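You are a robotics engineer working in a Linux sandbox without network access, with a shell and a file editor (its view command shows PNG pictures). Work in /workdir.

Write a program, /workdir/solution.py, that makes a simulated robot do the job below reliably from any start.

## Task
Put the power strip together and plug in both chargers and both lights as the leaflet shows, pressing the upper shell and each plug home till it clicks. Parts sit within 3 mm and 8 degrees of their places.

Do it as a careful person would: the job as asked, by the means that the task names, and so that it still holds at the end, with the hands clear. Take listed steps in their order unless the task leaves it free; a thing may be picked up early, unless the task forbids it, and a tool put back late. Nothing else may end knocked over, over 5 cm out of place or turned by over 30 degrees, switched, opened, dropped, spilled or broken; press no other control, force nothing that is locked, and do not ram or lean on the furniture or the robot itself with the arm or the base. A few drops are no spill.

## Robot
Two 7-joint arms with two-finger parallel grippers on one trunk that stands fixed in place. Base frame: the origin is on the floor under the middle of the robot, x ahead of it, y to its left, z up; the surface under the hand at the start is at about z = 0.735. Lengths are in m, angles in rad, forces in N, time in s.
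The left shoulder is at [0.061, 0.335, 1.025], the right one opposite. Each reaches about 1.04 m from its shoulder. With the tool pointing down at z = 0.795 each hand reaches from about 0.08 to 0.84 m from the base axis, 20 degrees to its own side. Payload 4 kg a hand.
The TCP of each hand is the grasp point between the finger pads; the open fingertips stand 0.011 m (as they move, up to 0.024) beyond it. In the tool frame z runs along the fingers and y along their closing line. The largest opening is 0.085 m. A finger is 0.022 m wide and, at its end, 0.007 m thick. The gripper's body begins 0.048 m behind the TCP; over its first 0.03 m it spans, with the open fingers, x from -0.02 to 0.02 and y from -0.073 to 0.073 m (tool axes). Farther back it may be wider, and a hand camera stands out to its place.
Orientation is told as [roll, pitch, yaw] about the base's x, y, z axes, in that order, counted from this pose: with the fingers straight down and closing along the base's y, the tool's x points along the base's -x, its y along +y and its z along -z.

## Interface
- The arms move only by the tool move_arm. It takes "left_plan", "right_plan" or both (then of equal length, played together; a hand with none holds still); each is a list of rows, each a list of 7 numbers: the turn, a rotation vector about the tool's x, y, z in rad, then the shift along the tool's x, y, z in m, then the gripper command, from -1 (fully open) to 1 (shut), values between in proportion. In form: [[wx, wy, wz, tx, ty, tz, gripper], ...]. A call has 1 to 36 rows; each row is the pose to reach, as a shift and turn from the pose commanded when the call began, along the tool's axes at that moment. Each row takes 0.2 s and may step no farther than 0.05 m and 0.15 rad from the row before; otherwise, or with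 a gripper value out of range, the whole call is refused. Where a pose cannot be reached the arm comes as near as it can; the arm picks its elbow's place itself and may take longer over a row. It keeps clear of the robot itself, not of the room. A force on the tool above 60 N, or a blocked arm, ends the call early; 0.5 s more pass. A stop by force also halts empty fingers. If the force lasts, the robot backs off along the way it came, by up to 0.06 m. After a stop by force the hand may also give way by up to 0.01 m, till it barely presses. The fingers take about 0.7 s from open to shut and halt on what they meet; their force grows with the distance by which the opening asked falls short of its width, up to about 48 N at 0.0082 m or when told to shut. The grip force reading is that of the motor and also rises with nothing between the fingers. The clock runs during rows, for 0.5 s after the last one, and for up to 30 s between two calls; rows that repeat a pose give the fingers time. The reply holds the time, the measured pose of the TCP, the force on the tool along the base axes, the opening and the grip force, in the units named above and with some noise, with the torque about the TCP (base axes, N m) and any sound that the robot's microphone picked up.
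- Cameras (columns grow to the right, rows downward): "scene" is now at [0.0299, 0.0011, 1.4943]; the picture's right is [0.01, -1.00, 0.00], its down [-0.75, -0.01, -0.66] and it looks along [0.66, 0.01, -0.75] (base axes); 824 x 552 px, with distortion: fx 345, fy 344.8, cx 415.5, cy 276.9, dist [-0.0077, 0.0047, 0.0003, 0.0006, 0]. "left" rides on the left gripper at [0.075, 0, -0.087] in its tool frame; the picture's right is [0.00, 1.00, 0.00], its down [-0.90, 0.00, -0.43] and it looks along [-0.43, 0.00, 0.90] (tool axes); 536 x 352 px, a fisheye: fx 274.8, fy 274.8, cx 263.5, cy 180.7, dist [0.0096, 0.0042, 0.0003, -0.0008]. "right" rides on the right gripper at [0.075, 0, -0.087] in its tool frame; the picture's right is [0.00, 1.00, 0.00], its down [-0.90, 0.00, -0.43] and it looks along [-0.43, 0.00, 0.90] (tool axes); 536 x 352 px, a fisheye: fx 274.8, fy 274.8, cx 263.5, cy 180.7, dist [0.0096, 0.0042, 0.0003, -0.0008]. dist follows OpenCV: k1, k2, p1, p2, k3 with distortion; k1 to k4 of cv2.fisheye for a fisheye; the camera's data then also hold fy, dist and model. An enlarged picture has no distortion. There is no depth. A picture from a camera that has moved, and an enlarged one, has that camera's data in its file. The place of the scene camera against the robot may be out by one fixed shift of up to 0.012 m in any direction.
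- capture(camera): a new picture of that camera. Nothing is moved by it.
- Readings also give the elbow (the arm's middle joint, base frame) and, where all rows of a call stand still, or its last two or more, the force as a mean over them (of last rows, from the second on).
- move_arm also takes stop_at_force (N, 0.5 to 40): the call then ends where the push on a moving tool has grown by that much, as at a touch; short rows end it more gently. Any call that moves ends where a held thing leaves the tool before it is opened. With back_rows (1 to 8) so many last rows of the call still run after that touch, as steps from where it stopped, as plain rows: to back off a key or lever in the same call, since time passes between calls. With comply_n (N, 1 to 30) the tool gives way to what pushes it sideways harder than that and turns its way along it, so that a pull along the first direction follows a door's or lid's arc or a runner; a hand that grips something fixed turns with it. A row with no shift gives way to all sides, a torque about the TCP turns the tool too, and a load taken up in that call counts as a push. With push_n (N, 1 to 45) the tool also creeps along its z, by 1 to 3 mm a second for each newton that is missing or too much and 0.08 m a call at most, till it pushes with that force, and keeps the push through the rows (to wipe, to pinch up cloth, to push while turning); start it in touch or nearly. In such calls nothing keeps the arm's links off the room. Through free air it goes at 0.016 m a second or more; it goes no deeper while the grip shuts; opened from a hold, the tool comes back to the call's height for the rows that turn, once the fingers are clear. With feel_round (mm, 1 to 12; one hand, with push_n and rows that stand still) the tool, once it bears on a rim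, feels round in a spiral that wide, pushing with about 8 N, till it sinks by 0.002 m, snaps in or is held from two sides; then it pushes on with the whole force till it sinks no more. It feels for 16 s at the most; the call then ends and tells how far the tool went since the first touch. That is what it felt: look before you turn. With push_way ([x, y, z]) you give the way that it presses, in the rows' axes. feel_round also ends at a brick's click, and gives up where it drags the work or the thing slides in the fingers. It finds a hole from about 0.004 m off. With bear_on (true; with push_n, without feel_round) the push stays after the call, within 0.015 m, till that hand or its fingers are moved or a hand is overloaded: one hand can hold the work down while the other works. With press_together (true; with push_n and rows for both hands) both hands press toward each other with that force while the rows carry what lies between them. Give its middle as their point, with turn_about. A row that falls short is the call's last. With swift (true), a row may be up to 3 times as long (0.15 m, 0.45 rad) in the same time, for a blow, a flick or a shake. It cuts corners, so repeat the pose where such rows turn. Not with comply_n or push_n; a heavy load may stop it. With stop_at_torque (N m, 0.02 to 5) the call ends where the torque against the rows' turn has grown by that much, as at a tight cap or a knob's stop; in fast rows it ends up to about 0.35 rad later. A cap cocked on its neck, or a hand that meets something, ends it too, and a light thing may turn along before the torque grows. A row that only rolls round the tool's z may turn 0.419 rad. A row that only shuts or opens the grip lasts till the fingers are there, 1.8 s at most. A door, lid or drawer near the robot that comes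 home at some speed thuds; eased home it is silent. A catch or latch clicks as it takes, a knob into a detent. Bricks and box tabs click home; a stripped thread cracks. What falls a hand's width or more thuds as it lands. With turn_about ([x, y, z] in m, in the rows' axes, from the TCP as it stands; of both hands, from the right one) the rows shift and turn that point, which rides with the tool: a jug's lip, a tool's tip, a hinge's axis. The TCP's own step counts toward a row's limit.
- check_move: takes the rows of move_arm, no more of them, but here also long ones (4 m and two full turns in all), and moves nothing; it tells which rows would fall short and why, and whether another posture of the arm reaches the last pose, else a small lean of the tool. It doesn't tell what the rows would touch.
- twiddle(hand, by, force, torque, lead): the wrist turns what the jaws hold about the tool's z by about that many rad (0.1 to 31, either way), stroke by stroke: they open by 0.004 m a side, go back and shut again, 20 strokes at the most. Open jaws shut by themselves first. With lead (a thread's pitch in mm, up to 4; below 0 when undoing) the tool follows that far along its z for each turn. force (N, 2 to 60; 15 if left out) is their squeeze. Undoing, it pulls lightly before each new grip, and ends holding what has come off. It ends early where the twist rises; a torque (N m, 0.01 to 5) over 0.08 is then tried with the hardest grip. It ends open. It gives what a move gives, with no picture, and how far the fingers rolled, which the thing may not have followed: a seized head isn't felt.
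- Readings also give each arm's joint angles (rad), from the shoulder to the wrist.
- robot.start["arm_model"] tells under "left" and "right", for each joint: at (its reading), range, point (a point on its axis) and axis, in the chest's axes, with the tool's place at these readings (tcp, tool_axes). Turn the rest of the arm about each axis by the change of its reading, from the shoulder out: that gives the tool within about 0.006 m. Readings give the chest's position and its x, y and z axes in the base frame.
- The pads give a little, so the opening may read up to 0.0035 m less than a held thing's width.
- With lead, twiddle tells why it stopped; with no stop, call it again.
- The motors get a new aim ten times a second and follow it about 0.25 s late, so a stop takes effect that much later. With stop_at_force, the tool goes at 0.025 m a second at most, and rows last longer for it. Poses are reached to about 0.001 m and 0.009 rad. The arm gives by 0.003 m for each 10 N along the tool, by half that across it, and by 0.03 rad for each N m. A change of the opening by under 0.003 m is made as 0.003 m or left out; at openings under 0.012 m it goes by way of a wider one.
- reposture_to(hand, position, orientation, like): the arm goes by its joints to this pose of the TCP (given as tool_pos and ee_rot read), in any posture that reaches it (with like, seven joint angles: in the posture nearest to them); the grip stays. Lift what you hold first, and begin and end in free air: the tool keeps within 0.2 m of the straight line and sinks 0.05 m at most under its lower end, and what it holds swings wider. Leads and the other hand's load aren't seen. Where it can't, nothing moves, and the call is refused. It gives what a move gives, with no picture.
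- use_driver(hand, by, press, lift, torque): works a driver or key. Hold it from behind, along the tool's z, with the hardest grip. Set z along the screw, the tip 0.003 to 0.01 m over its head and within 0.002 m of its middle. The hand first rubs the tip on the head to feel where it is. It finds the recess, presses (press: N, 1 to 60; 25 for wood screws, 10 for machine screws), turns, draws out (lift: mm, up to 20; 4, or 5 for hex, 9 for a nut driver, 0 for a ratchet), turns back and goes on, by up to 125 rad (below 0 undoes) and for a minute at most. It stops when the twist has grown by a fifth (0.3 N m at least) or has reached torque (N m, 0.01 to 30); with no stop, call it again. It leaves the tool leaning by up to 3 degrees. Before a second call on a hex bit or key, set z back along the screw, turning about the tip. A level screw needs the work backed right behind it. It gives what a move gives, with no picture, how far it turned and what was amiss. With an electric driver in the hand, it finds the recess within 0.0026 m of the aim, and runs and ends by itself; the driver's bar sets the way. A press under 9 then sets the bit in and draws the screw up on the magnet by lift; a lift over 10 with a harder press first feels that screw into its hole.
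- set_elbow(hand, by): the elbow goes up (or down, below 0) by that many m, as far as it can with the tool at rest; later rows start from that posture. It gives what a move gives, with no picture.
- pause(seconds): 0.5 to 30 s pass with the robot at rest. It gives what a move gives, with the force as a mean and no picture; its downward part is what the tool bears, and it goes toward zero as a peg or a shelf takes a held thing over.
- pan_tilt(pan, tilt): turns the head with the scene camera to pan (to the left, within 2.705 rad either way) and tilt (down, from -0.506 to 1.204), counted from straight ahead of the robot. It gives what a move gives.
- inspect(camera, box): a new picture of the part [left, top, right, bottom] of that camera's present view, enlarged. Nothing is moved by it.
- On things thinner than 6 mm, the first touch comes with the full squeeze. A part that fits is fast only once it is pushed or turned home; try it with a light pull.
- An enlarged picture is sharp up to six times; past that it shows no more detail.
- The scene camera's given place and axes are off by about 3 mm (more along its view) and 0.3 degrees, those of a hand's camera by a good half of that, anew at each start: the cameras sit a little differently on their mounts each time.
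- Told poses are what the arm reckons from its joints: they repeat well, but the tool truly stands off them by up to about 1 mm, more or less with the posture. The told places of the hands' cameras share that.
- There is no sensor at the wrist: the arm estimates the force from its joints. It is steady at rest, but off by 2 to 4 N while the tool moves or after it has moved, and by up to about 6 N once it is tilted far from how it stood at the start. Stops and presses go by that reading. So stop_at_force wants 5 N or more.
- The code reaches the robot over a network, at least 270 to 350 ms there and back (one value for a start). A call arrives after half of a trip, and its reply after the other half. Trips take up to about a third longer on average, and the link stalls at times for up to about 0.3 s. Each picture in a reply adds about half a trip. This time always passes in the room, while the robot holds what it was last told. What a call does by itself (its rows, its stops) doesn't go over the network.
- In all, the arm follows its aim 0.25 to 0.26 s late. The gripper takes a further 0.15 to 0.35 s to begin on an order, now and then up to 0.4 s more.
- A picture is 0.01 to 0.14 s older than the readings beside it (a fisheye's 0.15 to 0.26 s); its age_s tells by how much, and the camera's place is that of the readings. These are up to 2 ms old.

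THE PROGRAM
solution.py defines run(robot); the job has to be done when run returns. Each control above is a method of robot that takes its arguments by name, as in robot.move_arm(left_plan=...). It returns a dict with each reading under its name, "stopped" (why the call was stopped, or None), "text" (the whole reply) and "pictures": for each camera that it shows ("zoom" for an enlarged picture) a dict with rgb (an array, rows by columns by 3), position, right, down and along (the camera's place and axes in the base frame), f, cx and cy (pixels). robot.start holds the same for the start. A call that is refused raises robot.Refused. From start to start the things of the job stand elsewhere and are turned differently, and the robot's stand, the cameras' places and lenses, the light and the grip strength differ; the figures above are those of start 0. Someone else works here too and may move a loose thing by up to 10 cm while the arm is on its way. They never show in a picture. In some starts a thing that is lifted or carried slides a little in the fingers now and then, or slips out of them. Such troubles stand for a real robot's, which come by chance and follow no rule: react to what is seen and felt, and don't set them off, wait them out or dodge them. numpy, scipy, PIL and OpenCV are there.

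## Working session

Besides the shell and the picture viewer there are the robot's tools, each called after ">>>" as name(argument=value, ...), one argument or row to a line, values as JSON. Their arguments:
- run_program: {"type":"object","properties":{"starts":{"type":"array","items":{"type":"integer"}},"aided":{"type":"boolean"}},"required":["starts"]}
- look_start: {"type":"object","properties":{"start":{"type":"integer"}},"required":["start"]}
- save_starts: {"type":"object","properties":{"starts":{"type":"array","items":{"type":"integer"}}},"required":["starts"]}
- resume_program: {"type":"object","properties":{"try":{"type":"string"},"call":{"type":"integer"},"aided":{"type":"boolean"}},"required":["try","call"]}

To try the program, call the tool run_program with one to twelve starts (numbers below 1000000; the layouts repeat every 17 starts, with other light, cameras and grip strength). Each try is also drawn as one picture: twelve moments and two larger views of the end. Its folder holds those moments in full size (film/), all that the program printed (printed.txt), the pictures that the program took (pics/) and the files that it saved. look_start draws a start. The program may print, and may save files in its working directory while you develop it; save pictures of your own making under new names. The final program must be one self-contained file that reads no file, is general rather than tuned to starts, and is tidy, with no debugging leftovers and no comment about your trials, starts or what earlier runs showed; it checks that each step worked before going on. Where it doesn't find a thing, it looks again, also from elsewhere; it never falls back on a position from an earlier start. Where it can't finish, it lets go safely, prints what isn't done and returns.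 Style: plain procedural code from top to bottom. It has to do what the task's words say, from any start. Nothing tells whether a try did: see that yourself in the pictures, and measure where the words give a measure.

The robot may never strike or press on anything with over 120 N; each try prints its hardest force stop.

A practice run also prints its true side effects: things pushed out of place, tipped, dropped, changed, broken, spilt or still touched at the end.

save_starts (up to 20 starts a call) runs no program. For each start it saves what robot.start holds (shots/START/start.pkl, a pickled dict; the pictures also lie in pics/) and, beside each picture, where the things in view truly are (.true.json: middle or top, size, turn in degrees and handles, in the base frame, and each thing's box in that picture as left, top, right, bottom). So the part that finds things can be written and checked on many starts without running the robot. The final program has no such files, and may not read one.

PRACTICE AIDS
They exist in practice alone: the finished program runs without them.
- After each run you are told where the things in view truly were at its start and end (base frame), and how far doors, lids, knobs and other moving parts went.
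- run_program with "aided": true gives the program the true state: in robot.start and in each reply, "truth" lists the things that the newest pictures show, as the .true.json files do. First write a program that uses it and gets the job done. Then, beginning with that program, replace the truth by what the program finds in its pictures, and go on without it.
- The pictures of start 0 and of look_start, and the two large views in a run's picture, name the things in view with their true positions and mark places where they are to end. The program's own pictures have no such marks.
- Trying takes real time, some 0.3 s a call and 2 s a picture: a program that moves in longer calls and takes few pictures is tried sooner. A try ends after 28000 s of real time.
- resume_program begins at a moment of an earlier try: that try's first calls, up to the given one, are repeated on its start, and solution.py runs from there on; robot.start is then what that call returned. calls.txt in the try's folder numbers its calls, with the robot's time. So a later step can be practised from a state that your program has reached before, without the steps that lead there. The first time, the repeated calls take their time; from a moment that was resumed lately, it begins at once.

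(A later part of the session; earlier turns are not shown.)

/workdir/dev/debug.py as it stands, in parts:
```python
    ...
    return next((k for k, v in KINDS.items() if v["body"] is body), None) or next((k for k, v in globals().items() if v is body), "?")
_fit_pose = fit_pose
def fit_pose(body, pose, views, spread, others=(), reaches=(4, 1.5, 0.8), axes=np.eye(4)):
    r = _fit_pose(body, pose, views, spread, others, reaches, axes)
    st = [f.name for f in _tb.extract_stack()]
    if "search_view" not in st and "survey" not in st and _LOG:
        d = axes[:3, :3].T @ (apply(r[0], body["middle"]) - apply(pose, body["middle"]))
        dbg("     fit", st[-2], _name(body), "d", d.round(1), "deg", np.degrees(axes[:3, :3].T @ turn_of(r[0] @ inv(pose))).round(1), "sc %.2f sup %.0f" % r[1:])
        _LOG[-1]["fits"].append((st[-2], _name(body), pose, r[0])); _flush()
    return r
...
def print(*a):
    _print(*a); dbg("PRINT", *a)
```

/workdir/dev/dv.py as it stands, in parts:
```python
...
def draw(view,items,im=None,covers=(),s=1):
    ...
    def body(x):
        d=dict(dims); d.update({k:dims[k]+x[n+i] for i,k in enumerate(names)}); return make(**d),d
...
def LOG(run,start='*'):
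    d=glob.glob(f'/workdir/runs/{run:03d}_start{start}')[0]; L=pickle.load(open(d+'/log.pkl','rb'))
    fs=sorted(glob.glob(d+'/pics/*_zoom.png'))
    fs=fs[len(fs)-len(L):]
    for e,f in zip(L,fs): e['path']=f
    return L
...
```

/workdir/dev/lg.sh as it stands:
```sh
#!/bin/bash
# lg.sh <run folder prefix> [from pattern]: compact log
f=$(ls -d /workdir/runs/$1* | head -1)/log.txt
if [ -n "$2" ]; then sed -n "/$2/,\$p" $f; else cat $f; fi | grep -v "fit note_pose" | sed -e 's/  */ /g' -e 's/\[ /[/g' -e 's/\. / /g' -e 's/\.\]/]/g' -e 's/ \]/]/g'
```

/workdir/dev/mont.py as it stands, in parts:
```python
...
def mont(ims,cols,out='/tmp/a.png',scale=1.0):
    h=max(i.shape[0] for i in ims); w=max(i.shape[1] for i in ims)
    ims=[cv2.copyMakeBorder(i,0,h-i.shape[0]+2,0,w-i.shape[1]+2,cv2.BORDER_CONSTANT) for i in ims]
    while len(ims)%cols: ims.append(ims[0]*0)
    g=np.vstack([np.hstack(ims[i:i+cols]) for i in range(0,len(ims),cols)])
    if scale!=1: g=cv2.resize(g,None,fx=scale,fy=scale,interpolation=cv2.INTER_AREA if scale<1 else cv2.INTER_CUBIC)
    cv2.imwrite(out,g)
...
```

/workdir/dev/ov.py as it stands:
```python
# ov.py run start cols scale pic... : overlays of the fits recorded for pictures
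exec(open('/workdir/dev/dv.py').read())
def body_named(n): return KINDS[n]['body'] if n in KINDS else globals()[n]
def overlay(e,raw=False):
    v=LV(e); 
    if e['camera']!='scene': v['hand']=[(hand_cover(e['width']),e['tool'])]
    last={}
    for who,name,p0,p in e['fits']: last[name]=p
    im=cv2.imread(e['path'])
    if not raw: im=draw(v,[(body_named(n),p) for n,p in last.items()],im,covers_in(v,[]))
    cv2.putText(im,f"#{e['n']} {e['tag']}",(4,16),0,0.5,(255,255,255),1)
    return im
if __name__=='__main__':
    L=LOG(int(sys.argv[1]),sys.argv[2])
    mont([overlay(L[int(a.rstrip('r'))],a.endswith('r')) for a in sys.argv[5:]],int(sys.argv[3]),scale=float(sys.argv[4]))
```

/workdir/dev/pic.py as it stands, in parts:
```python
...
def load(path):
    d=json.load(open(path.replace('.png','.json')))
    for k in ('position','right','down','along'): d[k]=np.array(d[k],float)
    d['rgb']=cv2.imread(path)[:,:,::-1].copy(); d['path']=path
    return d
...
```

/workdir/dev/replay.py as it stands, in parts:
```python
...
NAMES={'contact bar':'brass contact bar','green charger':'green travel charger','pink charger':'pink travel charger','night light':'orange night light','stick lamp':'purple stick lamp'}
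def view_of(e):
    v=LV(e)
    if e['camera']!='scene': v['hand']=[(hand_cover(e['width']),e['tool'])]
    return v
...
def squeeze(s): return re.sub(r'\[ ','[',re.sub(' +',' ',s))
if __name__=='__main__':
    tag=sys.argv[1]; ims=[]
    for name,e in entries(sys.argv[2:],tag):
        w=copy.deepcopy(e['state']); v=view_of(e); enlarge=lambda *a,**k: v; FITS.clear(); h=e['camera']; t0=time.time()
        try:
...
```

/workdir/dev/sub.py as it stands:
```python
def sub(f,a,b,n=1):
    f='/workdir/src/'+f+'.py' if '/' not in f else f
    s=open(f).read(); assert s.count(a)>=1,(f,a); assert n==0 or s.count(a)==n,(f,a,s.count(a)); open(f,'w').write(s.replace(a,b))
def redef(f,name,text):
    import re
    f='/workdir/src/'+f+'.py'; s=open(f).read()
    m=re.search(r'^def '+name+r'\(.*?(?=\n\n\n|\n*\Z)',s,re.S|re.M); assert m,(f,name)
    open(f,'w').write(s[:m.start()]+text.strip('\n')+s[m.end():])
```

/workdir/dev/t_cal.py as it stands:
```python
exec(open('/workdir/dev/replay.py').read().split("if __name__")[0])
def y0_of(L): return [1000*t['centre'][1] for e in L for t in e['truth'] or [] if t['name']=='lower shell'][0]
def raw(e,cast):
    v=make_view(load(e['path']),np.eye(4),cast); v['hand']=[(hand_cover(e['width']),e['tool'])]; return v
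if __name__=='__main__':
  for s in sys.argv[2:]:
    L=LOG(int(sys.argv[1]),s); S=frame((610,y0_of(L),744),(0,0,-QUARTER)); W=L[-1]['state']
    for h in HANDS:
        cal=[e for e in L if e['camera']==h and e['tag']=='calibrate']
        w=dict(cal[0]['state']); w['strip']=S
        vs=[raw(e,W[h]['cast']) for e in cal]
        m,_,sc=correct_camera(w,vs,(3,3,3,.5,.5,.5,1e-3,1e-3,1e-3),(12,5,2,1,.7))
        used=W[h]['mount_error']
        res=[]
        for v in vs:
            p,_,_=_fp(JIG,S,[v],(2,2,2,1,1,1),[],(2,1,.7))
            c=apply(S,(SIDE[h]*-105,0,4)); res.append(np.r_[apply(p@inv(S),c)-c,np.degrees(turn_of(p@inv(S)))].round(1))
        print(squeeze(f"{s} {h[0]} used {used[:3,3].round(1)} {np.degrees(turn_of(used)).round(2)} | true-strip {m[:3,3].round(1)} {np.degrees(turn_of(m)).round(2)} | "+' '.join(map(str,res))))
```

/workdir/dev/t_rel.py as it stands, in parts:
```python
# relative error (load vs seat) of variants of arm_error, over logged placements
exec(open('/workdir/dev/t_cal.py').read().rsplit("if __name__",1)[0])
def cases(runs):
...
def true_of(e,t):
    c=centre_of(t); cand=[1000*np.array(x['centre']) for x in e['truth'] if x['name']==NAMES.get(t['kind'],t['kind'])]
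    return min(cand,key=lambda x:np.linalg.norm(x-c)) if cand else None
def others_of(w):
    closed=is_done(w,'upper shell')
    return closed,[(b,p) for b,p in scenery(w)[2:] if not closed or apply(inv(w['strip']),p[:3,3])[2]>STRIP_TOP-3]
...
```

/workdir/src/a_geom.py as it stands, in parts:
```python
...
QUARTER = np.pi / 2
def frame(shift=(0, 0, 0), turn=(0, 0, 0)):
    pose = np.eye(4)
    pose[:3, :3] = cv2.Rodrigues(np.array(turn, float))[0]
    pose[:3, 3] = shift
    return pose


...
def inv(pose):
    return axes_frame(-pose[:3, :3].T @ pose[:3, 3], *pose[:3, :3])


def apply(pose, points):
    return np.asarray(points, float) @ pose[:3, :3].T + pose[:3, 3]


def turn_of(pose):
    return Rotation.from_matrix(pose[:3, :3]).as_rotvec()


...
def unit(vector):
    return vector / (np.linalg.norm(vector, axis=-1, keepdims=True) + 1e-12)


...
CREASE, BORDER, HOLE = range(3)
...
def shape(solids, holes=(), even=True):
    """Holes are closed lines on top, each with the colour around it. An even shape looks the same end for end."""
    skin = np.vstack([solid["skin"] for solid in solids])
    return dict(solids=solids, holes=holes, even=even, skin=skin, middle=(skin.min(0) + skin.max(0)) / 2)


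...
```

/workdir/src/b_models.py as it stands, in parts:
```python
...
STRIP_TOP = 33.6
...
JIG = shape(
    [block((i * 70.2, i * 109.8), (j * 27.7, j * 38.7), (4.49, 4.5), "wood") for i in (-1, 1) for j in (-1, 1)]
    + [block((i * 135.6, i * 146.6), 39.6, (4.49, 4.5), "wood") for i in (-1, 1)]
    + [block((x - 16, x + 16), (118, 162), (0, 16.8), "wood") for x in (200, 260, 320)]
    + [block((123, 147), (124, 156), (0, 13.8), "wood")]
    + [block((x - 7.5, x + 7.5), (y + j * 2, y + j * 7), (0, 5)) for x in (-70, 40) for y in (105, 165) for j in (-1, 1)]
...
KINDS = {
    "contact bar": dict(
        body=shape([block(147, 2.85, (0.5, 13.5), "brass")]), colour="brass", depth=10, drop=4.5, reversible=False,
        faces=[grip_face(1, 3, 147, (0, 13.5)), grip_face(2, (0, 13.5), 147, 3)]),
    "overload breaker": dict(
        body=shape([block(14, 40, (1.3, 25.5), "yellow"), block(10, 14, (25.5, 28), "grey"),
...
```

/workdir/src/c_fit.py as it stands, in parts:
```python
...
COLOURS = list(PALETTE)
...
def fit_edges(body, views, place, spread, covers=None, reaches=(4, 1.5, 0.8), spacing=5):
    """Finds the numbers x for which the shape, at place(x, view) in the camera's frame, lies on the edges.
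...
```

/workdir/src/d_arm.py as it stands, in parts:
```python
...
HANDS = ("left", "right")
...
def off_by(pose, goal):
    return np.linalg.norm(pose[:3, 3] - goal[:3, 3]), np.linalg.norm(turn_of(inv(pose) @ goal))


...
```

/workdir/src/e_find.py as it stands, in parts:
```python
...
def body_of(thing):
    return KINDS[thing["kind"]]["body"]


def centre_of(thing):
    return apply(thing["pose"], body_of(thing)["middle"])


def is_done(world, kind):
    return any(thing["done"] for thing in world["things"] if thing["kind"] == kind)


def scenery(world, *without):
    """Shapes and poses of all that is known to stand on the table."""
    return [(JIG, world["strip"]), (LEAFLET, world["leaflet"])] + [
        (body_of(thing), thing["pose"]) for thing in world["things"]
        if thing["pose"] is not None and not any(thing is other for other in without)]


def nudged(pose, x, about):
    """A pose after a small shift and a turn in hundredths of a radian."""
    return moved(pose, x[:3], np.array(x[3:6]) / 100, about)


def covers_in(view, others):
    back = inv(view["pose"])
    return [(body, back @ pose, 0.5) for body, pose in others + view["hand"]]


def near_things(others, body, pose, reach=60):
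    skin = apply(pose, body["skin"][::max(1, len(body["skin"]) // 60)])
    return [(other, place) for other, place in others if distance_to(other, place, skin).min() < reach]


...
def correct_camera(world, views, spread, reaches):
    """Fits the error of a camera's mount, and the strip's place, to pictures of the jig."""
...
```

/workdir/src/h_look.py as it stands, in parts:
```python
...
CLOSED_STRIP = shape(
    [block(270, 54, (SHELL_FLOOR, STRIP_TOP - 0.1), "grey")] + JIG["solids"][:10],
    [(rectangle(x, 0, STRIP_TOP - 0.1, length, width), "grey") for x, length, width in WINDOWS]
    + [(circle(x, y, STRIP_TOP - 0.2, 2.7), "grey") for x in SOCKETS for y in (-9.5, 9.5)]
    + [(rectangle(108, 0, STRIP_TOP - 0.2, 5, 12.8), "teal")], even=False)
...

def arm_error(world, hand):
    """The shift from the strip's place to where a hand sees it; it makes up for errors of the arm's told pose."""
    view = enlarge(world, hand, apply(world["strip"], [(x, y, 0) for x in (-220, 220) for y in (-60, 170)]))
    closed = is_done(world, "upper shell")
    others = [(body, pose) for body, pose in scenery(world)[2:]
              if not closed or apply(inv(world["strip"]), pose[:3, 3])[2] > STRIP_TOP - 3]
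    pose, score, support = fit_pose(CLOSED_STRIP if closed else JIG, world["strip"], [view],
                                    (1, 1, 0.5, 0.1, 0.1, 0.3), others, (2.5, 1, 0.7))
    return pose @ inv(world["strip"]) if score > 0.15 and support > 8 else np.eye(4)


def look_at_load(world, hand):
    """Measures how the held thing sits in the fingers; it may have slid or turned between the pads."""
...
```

```bash
cd /workdir && cat > dev/t_rel2.py <<'EOF'
# whole chain offline: calibrate -> load fit -> arm_error, with the present src
exec(open('/workdir/dev/t_rel.py').read().rsplit("if __name__",1)[0])
for a in sys.argv[1:]: exec(open(a).read())
def recalibrate(L):
    W=L[-1]['state']; cal=[e for e in L if e['tag']=='calibrate']; w=copy.deepcopy(cal[0]['state']); w['robot']=None
    for h in HANDS:
        vs=[raw(e,W[h]['cast']) for e in cal if e['camera']==h]
        w[h]['mount_error'],w['strip'],sc=correct_camera(w,vs,*CAL)
    return w
if 'CAL' not in globals(): CAL=((2,2,2,.3,.3,.3,8,8,1),(12,5,2,1,.7))
rows=[]; cals={}; M=[]
for name,L,i in cases([14,17]):
    key=name.rsplit(':',1)[0]
    if key not in cals:
        cals[key]=c=recalibrate(L); M.append(np.r_[c['left']['mount_error'][:3,3],c['right']['mount_error'][:3,3],c['strip'][0,3]-610,c['strip'][1,3]-y0_of(L),np.degrees(turn_of(c['strip'])[2])+90])
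    c=cals[key]; e=L[i]; w=copy.deepcopy(e['state']); h=e['camera']; t=w[h]['load']; tr=true_of(L[i-1],t)
    if tr is None: continue
    for x in w['things']:
        if x['done']: x['pose']=c['strip']@inv(w['strip'])@x['pose']
    w['strip']=c['strip']
    def mk(e):
        v=view_of(e); v['pose']=v['told']@c[h]['mount_error']; return v
    enlarge=lambda *a,**k: mk(L[i-1]); look_at_load(w,h)
    enlarge=lambda *a,**k: mk(e); g=apply(arm_error(w,h)@w['strip'],t['goal'])
    S=frame((610,y0_of(L),744),(0,0,-QUARTER)); away=-unit(e['tool'][:3,0]*(1,1,0))
    r=centre_of(t)-tr-(g-apply(S,t['goal']))
    rows.append((name,t['kind'],r,r@away))
print('mounts, strip',np.mean(M,0).round(2),np.std(M,0).round(2))
for kind in list(KINDS)+['all']:
    R=np.array([np.r_[r[2],r[3]] for r in rows if kind in('all',r[1])]); print(f"{kind:17s}",squeeze(f"{R.mean(0).round(1)} {R.std(0).round(2)}"))
E=np.array([r[2] for r in rows])[:,:2]; m=np.abs(E).max(1); print('over 1:',(m>1).sum(),'over 1.5:',(m>1.5).sum(),[(rows[j][0],rows[j][1][:4],E[j].round(1).tolist()) for j in np.argsort(-m)[:4]])
EOF
cp -r src /tmp/src_before
cat > /tmp/e.py <<'EOF'
exec(open('/workdir/dev/sub.py').read())
redef('h_look','arm_error','''
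def arm_error(world, hand):
    """The move from the strip's place to where a hand sees it; it makes up for errors of the arm and its camera."""
    strip, closed = world["strip"], is_done(world, "upper shell")
    view = enlarge(world, hand, apply(strip, [(x, y, 0) for x in (-220, 220) for y in (-60, 170)]))
    others = [(body, pose) for body, pose in scenery(world)[2:]
              if not closed or apply(inv(strip), pose[:3, 3])[2] > STRIP_TOP - 3]
    pose, score, support = fit_pose(CLOSED_STRIP if closed else JIG, strip, [view], (1.5, 1.5, 0.5, 0.6, 0.6, 0.6),
                                    others, (2.5, 1, 0.7, 0.7), about=view["pose"][:3, 3])
    return pose @ inv(strip) if score > 0.15 and support > 8 else np.eye(4)
''')
redef('e_find','fit_pose','''
def fit_pose(body, pose, views, spread, others=(), reaches=(4, 1.5, 0.8), axes=np.eye(4), about=None):
    """Lays a shape on its edges. spread holds the shifts and turns (0.01 rad) allowed, along the given axes."""
    others = near_things(others, body, pose)
    local, pivot = inv(axes) @ pose, apply(inv(axes), apply(pose, body["middle"]) if about is None else about)
    x, score, support = fit_edges(body, views, lambda x, view: inv(view["pose"]) @ axes @ nudged(local, x, pivot),
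                                  spread, lambda view: covers_in(view, others), reaches)
    return axes @ nudged(local, x, pivot), score, support
''')
sub('/workdir/dev/debug.py','axes=np.eye(4)):\n    r = _fit_pose(body, pose, views, spread, others, reaches, axes)','axes=np.eye(4), **k):\n    r = _fit_pose(body, pose, views, spread, others, reaches, axes, **k)')
EOF
python3 /tmp/e.py
cat > /tmp/v1.py <<'EOF'
_sl=shape_lines
def shape_lines(body,pose,view):
    rows=_sl(body,pose,view)
    wood=rows[:,9]==COLOURS.index('wood')
    top=np.array([body['solids'][int(o)]['middle'][2]+body['solids'][int(o)]['half'][2] for o in rows[:,11]])
    keep=~wood|((rows[:,10]==BORDER)&(np.abs(rows[:,2]-top)<1e-3)&(np.abs(rows[:,5]-top)<1e-3))
    return rows[keep]
EOF
(python3 dev/t_rel2.py > /tmp/o0.txt 2>&1 &  python3 dev/t_rel2.py /tmp/v1.py > /tmp/o1.txt 2>&1; wait); paste -d'|' <(cut -c1-62 /tmp/o0.txt | sed -n 2,12p | awk '{printf "%-62s\n",$0}') <(cut -c18-100 /tmp/o1.txt | sed -n 2,12p); sed -n '1p;13p' /tmp/o0.txt; sed -n '1p;13p' /tmp/o1.txt
```

```text
contact bar       [0. -0. -0.3 -0. ] [0.29 0.44 1.15 0.44]    | [-0. -0.1 -0.4 -0.1] [0.27 0.59 1.39 0.59]
overload breaker  [-0.9 -0.2 1.4 0.9] [0.39 0.26 0.42 0.39]   | [-0.5 -0.2 1.1 0.5] [0.42 0.29 0.42 0.42]
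rocker module     [0. 1.2 1.1 1.2] [0.27 0.36 0.26 0.36]      | [-0. 0.8 0.9 0.8] [0.28 0.67 0.26 0.67]
charging module   [-0.2 1.4 0.6 1.4] [0.3 0.36 0.28 0.36]     | [-0.2 1.3 0.3 1.3] [0.31 0.38 0.28 0.39]
socket insert     [0. 0.4 0.7 0.4] [0.33 0.54 0.38 0.56]      | [0.1 0.4 0.6 0.8] [0.36 0.8 0.36 0.46]
upper shell       [0.1 0.5 0.3 0.5] [0.29 0.5 0.3 0.5 ]       | [0.4 0.4 0.2 0.4] [0.37 0.45 0.34 0.45]
green charger     [-0.1 0.8 -0.7 -0.1] [0.45 0.58 0.53 1. ]   | [-0.2 0.8 -0.7 -0.1] [0.44 0.6 0.54 1.01]
pink charger      [0.1 0.6 -0.3 -0.3] [0.45 0.45 0.34 0.73]   | [0.1 0.6 -0.3 -0.3] [0.46 0.45 0.33 0.73]
night light       [0.2 0.1 0.2 -0. ] [0.5 0.48 0.35 0.49]     | [0.2 0.1 0.2 -0.1] [0.49 0.46 0.34 0.47]
stick lamp        [0.7 0.1 -0.7 0.9] [0.66 0.4 0.57 0.41]     | [0.6 0. -0.8 0.7] [0.58 0.4 0.55 0.42]
all               [-0. 0.5 0.3 0.4] [0.5 0.66 0.89 0.74]      | [0. 0.4 0.2 0.4] [0.46 0.74 0.88 0.74]
mounts, strip [ 0.1   0.16  0.76  0.3   0.27 -2.06 -0.24 -0.19  0.03] [0.86 1.07 2.12 1.   1.24 1.07 0.44 0.36 0.18]
over 1: 66 over 1.5: 16 [('17:21:27', 'char', [-0.2, 2.1]), ('14:8:30', 'char', [-0.6, 1.9]), ('17:28:27', 'char', [-0.2, 1.9]), ('14:2:27', 'char', [-0.6, 1.8])]
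mounts, strip [ 0.24 -0.05  0.93  0.27  0.19 -2.02 -0.21 -0.19  0.03] [0.88 1.04 2.1  0.97 1.23 1.06 0.4  0.36 0.15]
over 1: 61 over 1.5: 15 [('14:8:14', 'cont', [-0.5, -2.7]), ('14:6:23', 'rock', [-0.4, 2.1]), ('17:21:27', 'char', [-0.2, 2.0]), ('17:28:27', 'char', [-0.1, 1.9])]
```

```bash
cd /workdir && cat > /tmp/t.py <<'EOF'
exec(open('/workdir/dev/t_rel.py').read().rsplit("if __name__",1)[0])
out={}; raw_={}
for name,L,i in cases([14,17]):
    e=L[i]; w=e['state']; t=w[e['camera']]['load']
    if t['kind'] not in('charging module','rocker module','overload breaker'): continue
    v=view_of(e); S=frame((610,y0_of(L),744),(0,0,-QUARTER)); closed,others=others_of(w)
    tr=true_of(L[i-1],t); raw_.setdefault(t['kind'],[]).append(np.r_[tr-e['tool'][:3,3],centre_of(t)-e['tool'][:3,3]])
    for j,so in enumerate(JIG['solids'][:10]):
        b=shape([so]); occ=shape([dict(x,colour=None) for x in JIG['solids'] if x is not so])
        x,sc,su=fit_edges(b,[v],lambda x,v:inv(v['pose'])@S@frame((x[0],x[1],0)),(3,3),lambda v:covers_in(v,others+[(occ,S)]),(2.5,1,.7))
        if su>8: out.setdefault((t['kind'],j,tuple(so['middle'][:2].round())),[]).append(x)
for k,v in sorted(out.items()):
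    if len(v)>5: print(k,len(v),np.mean(v,0).round(2),np.std(v,0).round(2))
for k,v in raw_.items(): print(k,np.mean(v,0).round(2),np.std(v,0).round(2))
L=LOG(17,'21'); e=L[27]; v=view_of(e); S=frame((610,y0_of(L),744),(0,0,-QUARTER))
mont([draw(v,[(JIG,S)],None,covers_in(v,others_of(e['state'])[1]),2)[150:900]],1,scale=1)
EOF
python3 /tmp/t.py | sed 's/np.float64//g'
```

```text
('charging module', 0, ((-90.0), (-33.0))) 15 [1.59 0.36] [0.68 0.5 ]
('charging module', 1, ((-90.0), (33.0))) 15 [1.7  0.54] [0.69 0.54]
('charging module', 2, ((90.0), (-33.0))) 18 [ 0.49 -0.08] [0.5  0.33]
('charging module', 3, ((90.0), (33.0))) 18 [0.72 0.08] [0.51 0.34]
('charging module', 5, ((141.0), (0.0))) 18 [ 0.56 -0.12] [0.57 0.32]
('charging module', 6, ((200.0), (140.0))) 18 [0.05 0.2 ] [0.92 0.46]
('charging module', 9, ((135.0), (140.0))) 18 [-0.12  0.23] [0.85 0.42]
('overload breaker', 1, ((-90.0), (33.0))) 18 [-0.01 -0.1 ] [0.61 0.46]
('overload breaker', 2, ((90.0), (-33.0))) 18 [-1.04 -0.19] [0.68 0.73]
('overload breaker', 3, ((90.0), (33.0))) 18 [-1.13 -0.25] [0.85 0.77]
('overload breaker', 4, ((-141.0), (0.0))) 18 [-0.15  0.34] [0.55 0.48]
('overload breaker', 5, ((141.0), (0.0))) 14 [-0.31 -0.  ] [0.63 0.16]
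('overload breaker', 9, ((135.0), (140.0))) 18 [ 1.06 -0.32] [1.28 0.93]
('rocker module', 0, ((-90.0), (-33.0))) 18 [0.47 0.01] [0.43 0.44]
('rocker module', 1, ((-90.0), (33.0))) 18 [0.62 0.04] [0.52 0.45]
overload breaker [  0.93   0.24 -19.58   0.08   0.23 -18.55] [0.6  0.54 0.54 0.45 0.21 0.45]
rocker module [  0.11  -0.7  -17.67   0.14   0.02 -16.62] [0.32 0.75 0.36 0.21 0.28 0.3 ]
charging module [  0.32  -0.94 -19.68   0.15   0.09 -19.32] [0.35 0.85 0.99 0.22 0.74 0.88]
```

View /tmp/a.png

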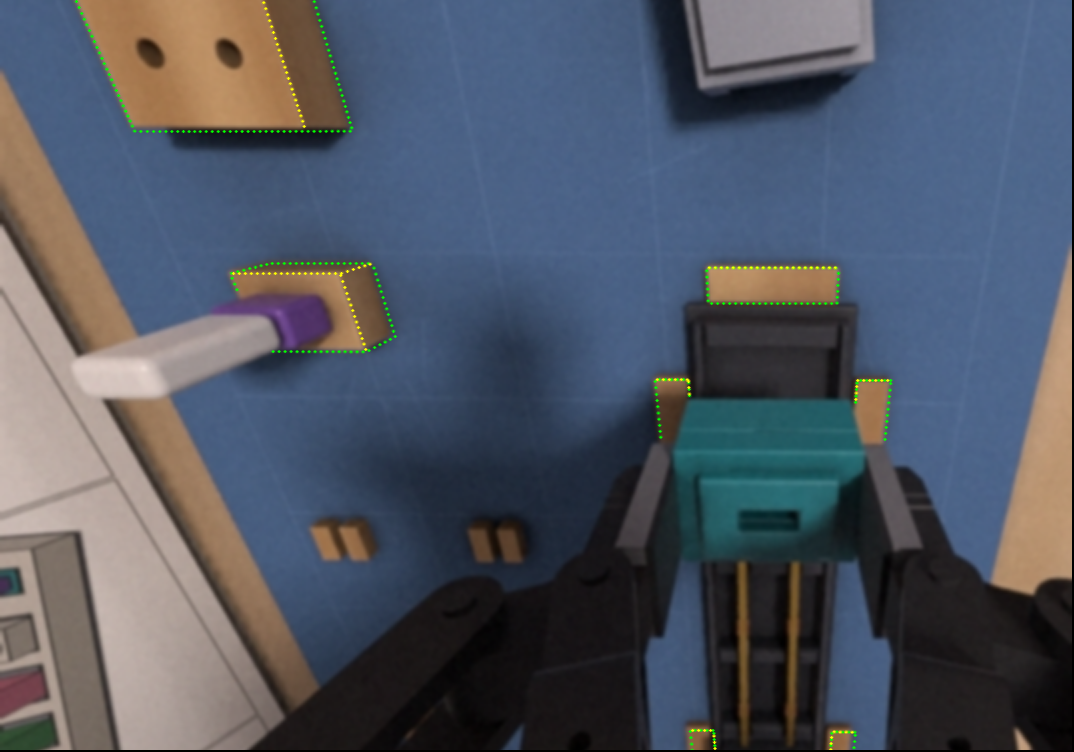

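```bash
cd /workdir && for h in 3.9 3.3; do cat > /tmp/h$h.py <<EOF
for so in JIG['solids'][:6]:
    so['middle'][2]+=$h-4.5; so['skin'][:,2]+=$h-4.5
EOF
done; cat > /tmp/cmp.sh <<'EOF'
#!/bin/bash
cd /workdir
(python3 dev/t_rel2.py $1 > /tmp/o0.txt 2>&1 &  python3 dev/t_rel2.py $2 > /tmp/o1.txt 2>&1; wait); paste -d'|' <(cut -c1-62 /tmp/o0.txt | sed -n 2,12p | awk '{printf "%-62s\n",$0}') <(cut -c18-100 /tmp/o1.txt | sed -n 2,12p); sed -n '1p;13p' /tmp/o0.txt; sed -n '1p;13p' /tmp/o1.txt
EOF
chmod +x /tmp/cmp.sh; /tmp/cmp.sh /tmp/h3.9.py /tmp/h3.3.py
```

```text
contact bar       [0.1 0.2 -0.4 0.2] [0.28 0.38 1.1 0.38]     | [0.1 0.4 -0.5 0.4] [0.28 0.35 1.09 0.35]
overload breaker  [-0.8 -0.2 0.8 0.8] [0.38 0.26 0.42 0.38]   | [-0.7 -0.2 0.2 0.7] [0.38 0.26 0.43 0.38]
rocker module     [0. 1.2 0.6 1.2] [0.27 0.36 0.26 0.36]      | [0. 1.2 0. 1.2] [0.27 0.36 0.26 0.36]
charging module   [-0.1 1.3 0.3 1.3] [0.3 0.36 0.28 0.36]     | [-0.1 1.2 -0.1 1.2] [0.3 0.36 0.28 0.36]
socket insert     [0.1 0.4 0.2 0.4] [0.33 0.58 0.35 0.57]     | [0.1 0.4 -0.3 0.5] [0.33 0.59 0.34 0.57]
upper shell       [0.2 0.6 -0.1 0.6] [0.3 0.5 0.3 0.5]        | [0.2 0.7 -0.6 0.7] [0.29 0.51 0.3 0.51]
green charger     [-0.1 0.9 -0.8 -0. ] [0.45 0.45 0.49 1.03]  | [-0.1 0.9 -0.9 -0. ] [0.45 0.45 0.5 1.04]
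pink charger      [0.1 0.6 -0.5 -0.3] [0.45 0.46 0.35 0.74]   | [0.1 0.6 -0.6 -0.3] [0.45 0.47 0.36 0.75]
night light       [0.2 0.2 0.1 -0. ] [0.5 0.49 0.34 0.52]     | [0.2 0.2 -0.1 -0. ] [0.5 0.49 0.32 0.51]
stick lamp        [0.7 0.1 -0.7 0.8] [0.59 0.4 0.57 0.44]     | [0.6 0. -0.7 0.6] [0.5 0.4 0.56 0.46]
all               [0. 0.5 -0. 0.5] [0.48 0.63 0.73 0.71]      | [0. 0.5 -0.3 0.5] [0.45 0.61 0.63 0.68]
mounts, strip [ 0.1  -0.09  1.29  0.3   0.02 -1.53 -0.24 -0.19  0.03] [0.86 1.07 2.12 1.01 1.23 1.07 0.43 0.36 0.17]
over 1: 62 over 1.5: 15 [('17:21:27', 'char', [-0.2, 2.0]), ('14:8:30', 'char', [-0.6, 1.8]), ('17:28:27', 'char', [-0.1, 1.8]), ('14:2:27', 'char', [-0.5, 1.7])]
mounts, strip [ 0.1  -0.33  1.83  0.31 -0.23 -0.99 -0.24 -0.19  0.03] [0.86 1.07 2.12 1.01 1.24 1.07 0.43 0.35 0.17]
over 1: 58 over 1.5: 14 [('17:21:27', 'char', [-0.1, 1.9]), ('14:8:30', 'char', [-0.5, 1.8]), ('17:28:27', 'char', [-0.1, 1.7]), ('17:23:23', 'rock', [0.0, 1.7])]
```

```bash
cd /workdir && cat > /tmp/t.py <<'EOF'
import re,glob,numpy as np
np.set_printoptions(precision=2,suppress=True)
out={}
def vec(s): return np.array([float(x) for x in s.split()])
for f in glob.glob('/workdir/runs/01[47]_start*/log.txt'):
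    kind=None; st=0
    for l in open(f):
        if l.startswith('=='): kind=l[3:].split(' (')[0]; st=0
        if 'fit arm_error' in l: st=1; rows=[]; continue
        if st and re.match(r'\s+#\d+ t',l):
            v=re.findall(r'\[([^\]]*)\]',l); rows.append((vec(v[1]),vec(v[3]),l.split()[2]))
            if len(rows)==3:
                st=0
                if rows[2][0][2]<5 or kind not in('overload breaker','rocker module','charging module','socket insert'): out.setdefault((kind,rows[0][2]),[]).append(np.r_[rows[2][0][:2]-rows[1][0][:2],rows[2][1][:2]-rows[1][1][:2]])
for k,v in out.items(): print(k,len(v),np.mean(v,0),np.std(v,0))
EOF
python3 /tmp/t.py
```

```text
('contact bar', 'l') 36 [ 0.07 -0.14  0.08  0.  ] [0.43 0.29 1.06 0.85]
('overload breaker', 'l') 17 [ 0.08 -0.2  -1.12  0.35] [0.35 0.24 1.18 1.08]
('rocker module', 'l') 18 [ 0.13  0.09 -1.56  0.83] [0.43 0.35 1.26 1.12]
('charging module', 'l') 18 [ 0.22  0.18 -1.44  1.61] [0.41 0.37 1.17 0.95]
('socket insert', 'l') 37 [ 0.38 -0.11 -1.11  0.08] [0.29 0.3  1.18 1.02]
('socket insert', 'r') 17 [ 0.21 -0.36 -0.76 -1.47] [0.24 0.38 1.21 1.38]
('upper shell', 'l') 37 [ 0.57 -0.29 -0.08  0.62] [0.38 0.48 1.22 1.19]
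('green charger', 'r') 7 [0.49 0.06 0.57 0.14] [0.42 0.39 1.05 0.83]
('pink charger', 'r') 15 [0.74 0.01 0.67 0.07] [0.36 0.27 1.19 0.68]
('night light', 'r') 15 [ 0.51  0.01  0.2  -0.07] [0.32 0.28 0.75 0.93]
('stick lamp', 'r') 13 [ 0.42  0.12 -0.46  0.  ] [0.43 0.32 1.01 0.68]
('green charger', 'l') 9 [ 0.44  0.27  0.22 -0.11] [0.42 0.42 1.13 0.74]
('stick lamp', 'l') 2 [ 0.6 -0.1  0.5 -1. ] [0.3 0.1 0.5 0. ]
('upper shell', 'r') 6 [ 1.25  1.03 -0.67  0.  ] [0.84 0.88 0.47 1.  ]
```

```bash
cd /workdir && sed -i 's/(4.49, 4.5), "wood"/(3.89, 3.9), "wood"/' src/b_models.py
cat > dev/t_moves.py <<'EOF'
exec(open('/workdir/dev/replay.py').read().split("if __name__")[0])
for r in map(int,sys.argv[1:]):
  for d in sorted(glob.glob(f'/workdir/runs/{r:03d}_start*')):
    s=d.split('start')[-1]; L=LOG(r,s); out=[]
    if not L[0]['truth']: continue
    T0=[(t['name'],1000*np.array(t['centre'])) for e in L[:3] for t in e['truth']]; gripped=set()
    for i,e in enumerate(L):
        if e['tag']=='look_closely' and e['fits']:
            kind=e['fits'][0][1]; nm=NAMES.get(kind,kind)
            th=min([t for t in e['state']['things'] if t['kind']==kind and t['pose'] is not None],key=lambda t:off_by(t['pose'],e['fits'][0][2])[0])
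            if th['grips']: continue
            for t in e['truth']:
                c=1000*np.array(t['centre'])
                if t['name']==nm and np.linalg.norm(c-centre_of(th))<115 and abs(c[0]-610)>15:
                    dd=min(np.linalg.norm(c-c0) for n,c0 in T0 if n==nm)
                    if dd>4: out.append(f"{kind} moved {dd:.0f} (pic {i})")
        if e['tag']=='arm_error' and L[i-1]['fits']:
            who,kind,p0,p1=L[i-1]['fits'][0]; t=e['state'][e['camera']]['load']; g,tw=off_by(p0@frame(body_of(t)['middle']),t['pose']@frame(body_of(t)['middle']))
            if (g>3 or tw>0.06) and s!='26': out.append(f"{kind} slid {g:.0f}mm {np.degrees(tw):.0f}deg")
    print(r,s,out[:6])
EOF
python3 dev/t_moves.py 14 17
```

```text
14 13 []
14 16 ['stick lamp slid 5mm 0deg']
14 2 ['green charger slid 1mm 4deg']
14 3 []
14 6 ['upper shell slid 7mm 0deg']
14 8 ['upper shell slid 6mm 0deg']
17 18 ['upper shell slid 7mm 1deg']
17 19 []
17 21 ['upper shell moved 92 (pic 45)', 'upper shell moved 92 (pic 48)']
17 22 []
17 23 []
17 24 []
17 26 ['upper shell moved 65 (pic 45)', 'upper shell moved 65 (pic 46)', 'upper shell moved 65 (pic 47)', 'upper shell moved 362 (pic 111)', 'upper shell moved 362 (pic 112)']
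17 27 ['contact bar slid 6mm 3deg', 'socket insert moved 51 (pic 31)', 'socket insert moved 51 (pic 32)']
17 28 []
17 29 []
17 31 []
17 32 ['pink charger slid 2mm 4deg']
```

```bash
cd /workdir && for s in 23 27; do dev/lg.sh 017_start$s | sed -n '/== contact/,/== overload/p' | grep "fit look_at\|LOAD\|arm_error J\|seated c\|LOOK\|STOP" | cut -c1-130; done; cat > /tmp/t.py <<'EOF'
exec(open('/workdir/dev/t_rel.py').read().rsplit("if __name__",1)[0])
for r in (14,17):
  for d in sorted(glob.glob(f'/workdir/runs/{r:03d}_start*')):
    s=d.split('start')[-1]; L=LOG(r,s); y0=y0_of(L); seq={600:[],620:[]}
    for e in L:
        for t in e['truth']:
            c=1000*np.array(t['centre'])
            if t['name']=='brass contact bar' and c[2]<757 and c[0]<630:
                k=600 if c[0]<610 else 620; v=int(round(y0-c[1]))
                if not seq[k] or seq[k][-1]!=v: seq[k].append(v)
    print(s,seq[620],seq[600],end=' | ')
EOF
python3 /tmp/t.py
```

```text
 LOOK contact bar True [774.6 5.2 751] tilt 0 /0 err [-0.4 0.2 -0] flat 0.2s
 fit look_at_load contact bar d [-0.2 -0 -0.1] deg [0.3 0.1 -0.1] sc 0.48 sup 83
 fit look_at_load contact bar d [-0.9 -0 -1.8] deg [0.2 0.6 -0.1] sc 0.49 sup 84
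 LOAD [618.6 -21.8 794.4] tilt 0 /0 err [-0.4 0.2 -0.6] None
 fit arm_error JIG d [-0.6 -0.3 0.3] deg [-0 -0 -0.3] sc 0.51 sup 272
 fit seated contact bar d [0.3 0.2 0.1] deg [0.2 -0 0.2] sc 0.71 sup 81
 LOOK contact bar True [714.7 5.3 751] tilt 0 /0 err [-0.3 0.3 0] flat 0.2s
 fit look_at_load contact bar d [-0.2 -0.2 -0] deg [0 -0.3 -0] sc 0.51 sup 93
 fit look_at_load contact bar d [-1.1 -0.2 -0.2] deg [0 -3.7 -0.1] sc 0.54 sup 96
 LOAD [600.6 -21.8 794.8] tilt 0 /0 err [-0.4 0.2 -0.2] None
 fit arm_error JIG d [-0.4 -0.6 0.2] deg [-0 -0 -0.3] sc 0.52 sup 216
 fit seated contact bar d [-0.4 -0.3 0.4] deg [0.1 -0.2 -0.1] sc 0.70 sup 76
 LOOK contact bar True [774.7 106.1 751] tilt 0 /0 err [-0.3 1.1 -0] flat 0.1s
 fit look_at_load contact bar d [0.1 0 -0.5] deg [-0 -0.1 0.2] sc 0.46 sup 68
 fit look_at_load contact bar d [-1.2 -0.1 -6.4] deg [0 3.3 0.1] sc 0.51 sup 80
 LOAD [619.9 77.1 789.1] tilt 3 /0 err [-0.1 0.1 -5.9] None
 fit arm_error JIG d [0.2 1.5 0.1] deg [-0 -0 0.1] sc 0.55 sup 302
 fit seated contact bar d [-0.4 0.9 0] deg [0.3 -0.1 0.2] sc 0.69 sup 149
 LOOK contact bar True [714.8 105.6 751] tilt 0 /0 err [-0.2 0.6 -0] flat 0.2s
 fit look_at_load contact bar d [-0 -0.2 -0.2] deg [0 -0.2 0.3] sc 0.58 sup 100
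 fit look_at_load contact bar d [0 -0.2 -2.5] deg [0 -2.2 0.3] sc 0.58 sup 103
 LOAD [600.5 77.7 795.8] tilt 0 /1 err [-0.5 0.7 -0.2] None
 fit arm_error JIG d [0.1 1.1 0.1] deg [-0 -0 0.2] sc 0.56 sup 276
 fit seated contact bar d [0.2 -0.3 0.7] deg [-0.5 -0 -0.2] sc 0.67 sup 130
13 [11, 12, 11] [12, 13] | 16 [12, 13, 12] [13, 12, 13, 12] | 2 [12, 13] [13, 14] | 3 [13] [13, 14, 13] | 6 [12, 13, 12] [12, 13, 12] | 8 [12, 13, 12] [13, 14, 13, 14, 13] | 18 [12, 13, 12] [13, 12, 13] | 19 [12, 13] [12, 13, 12, 13, 14, 13] | 21 [12, 13, 12] [13, 14, 13] | 22 [11, 12, 11, 12, 11] [12, 13, 12] | 23 [12, 13, 12, 13, 12, 13, 14] [13, 14, 15] | 24 [12, 13, 12] [13, 14, 13] | 26 [12, 13] [13, 14, 13, 14, 13, 14] | 27 [11, 10] [13, 12] | 28 [12, 13, 12] [13, 14, 13, 12] | 29 [12, 11, 12, 13, 12] [12, 13, 12] | 31 [12, 13, 12] [13, 14, 13, 12] | 32 [12, 13, 12] [13, 14, 13] | 
```

```bash
cd /workdir && cat > /tmp/t.py <<'EOF'
exec(open('/workdir/dev/t_rel.py').read().rsplit("if __name__",1)[0])
for s in ('23','26','22'):
    L=LOG(17,s); y0=y0_of(L); last=None; out=[]
    for i,e in enumerate(L[12:],12):
        b=sorted([(round(1000*t['centre'][0]),int(round(y0-1000*t['centre'][1]))) for t in e['truth'] if t['name']=='brass contact bar' and t['centre'][2]<.757 and t['centre'][0]<.63])
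        sh=[(round(1000*t['centre'][0]),int(round(y0-1000*t['centre'][1]))) for t in e['truth'] if t['name']=='lower shell']
        cur=[x[1] for x in b]+[x[1] for x in sh]
        if len(cur)==3 and cur!=last: out.append(f"{sum(t['done'] for t in e['state']['things'])}{e['tag'][:6]}{cur}"); last=cur
    print(s,' '.join(out))
L=LOG(17,'23')
ims=[cv2.imread(e['path']) for e in L if e['tag']=='seated'][1:3]
print([ (t['name'],t.get('marks'),t.keys()) for t in L[0]['truth']][:1]); print(json.load(open('/workdir/shots/0/pics/000_scene.true.json')).keys())
mont(ims,2,scale=1.3)
EOF
python3 /tmp/t.py
```

```text
23 1seated[13, 12, 0] 3seated[13, 13, 1] 5seated[13, 12, 1] 6seated[13, 13, 1] 7seated[13, 12, 1] 11look_c[14, 13, 0] 12look_c[15, 14, 0]
26 1seated[13, 12, 0] 3seated[13, 13, 1] 8look_c[14, 13, 1] 8look_a[13, 13, 1] 8look_a[14, 13, 1] 8look_c[13, 13, 1] 8look_a[14, 13, 1]
22 1seated[12, 11, 0] 4seated[13, 12, 1] 7seated[13, 11, 1] 9look_c[13, 12, 1] 10look_c[13, 11, 1] 11look_c[12, 11, 0]
[('brass contact bar', None, dict_keys(['name', 'centre', 'size', 'yaw', 'tilt', 'foot_top_z']))]
dict_keys(['time_s', 'things'])
```

View /tmp/a.png

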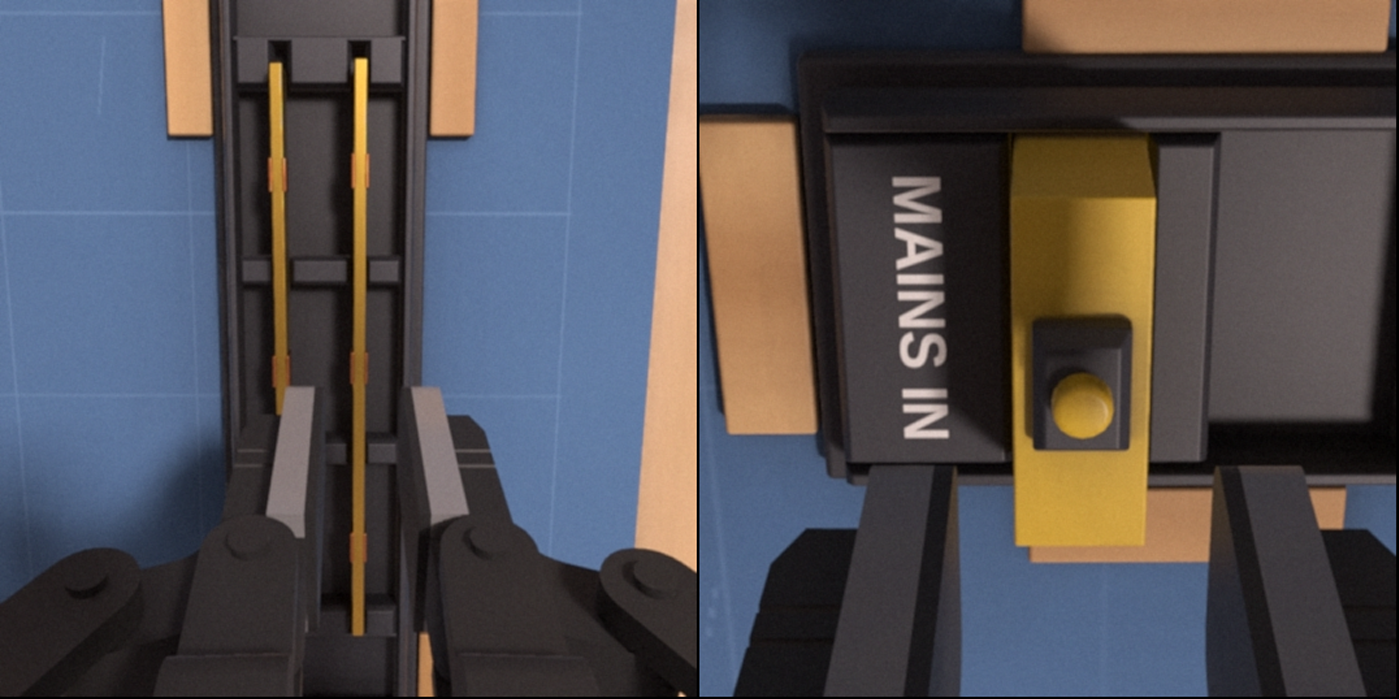

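```bash
cd /workdir && python3 - <<'EOF'
exec(open('/workdir/dev/ov.py').read().split("if __name__")[0])
L=LOG(17,'27'); idx=[i for i,e in enumerate(L) if e['tag']=='look_at_load'][:2]
ims=[overlay(L[i],r) for i in idx for r in (True,False)]
mont([im[:,120:420] for im in ims],4,scale=1.2)
EOF
```

```text
(no output)
```

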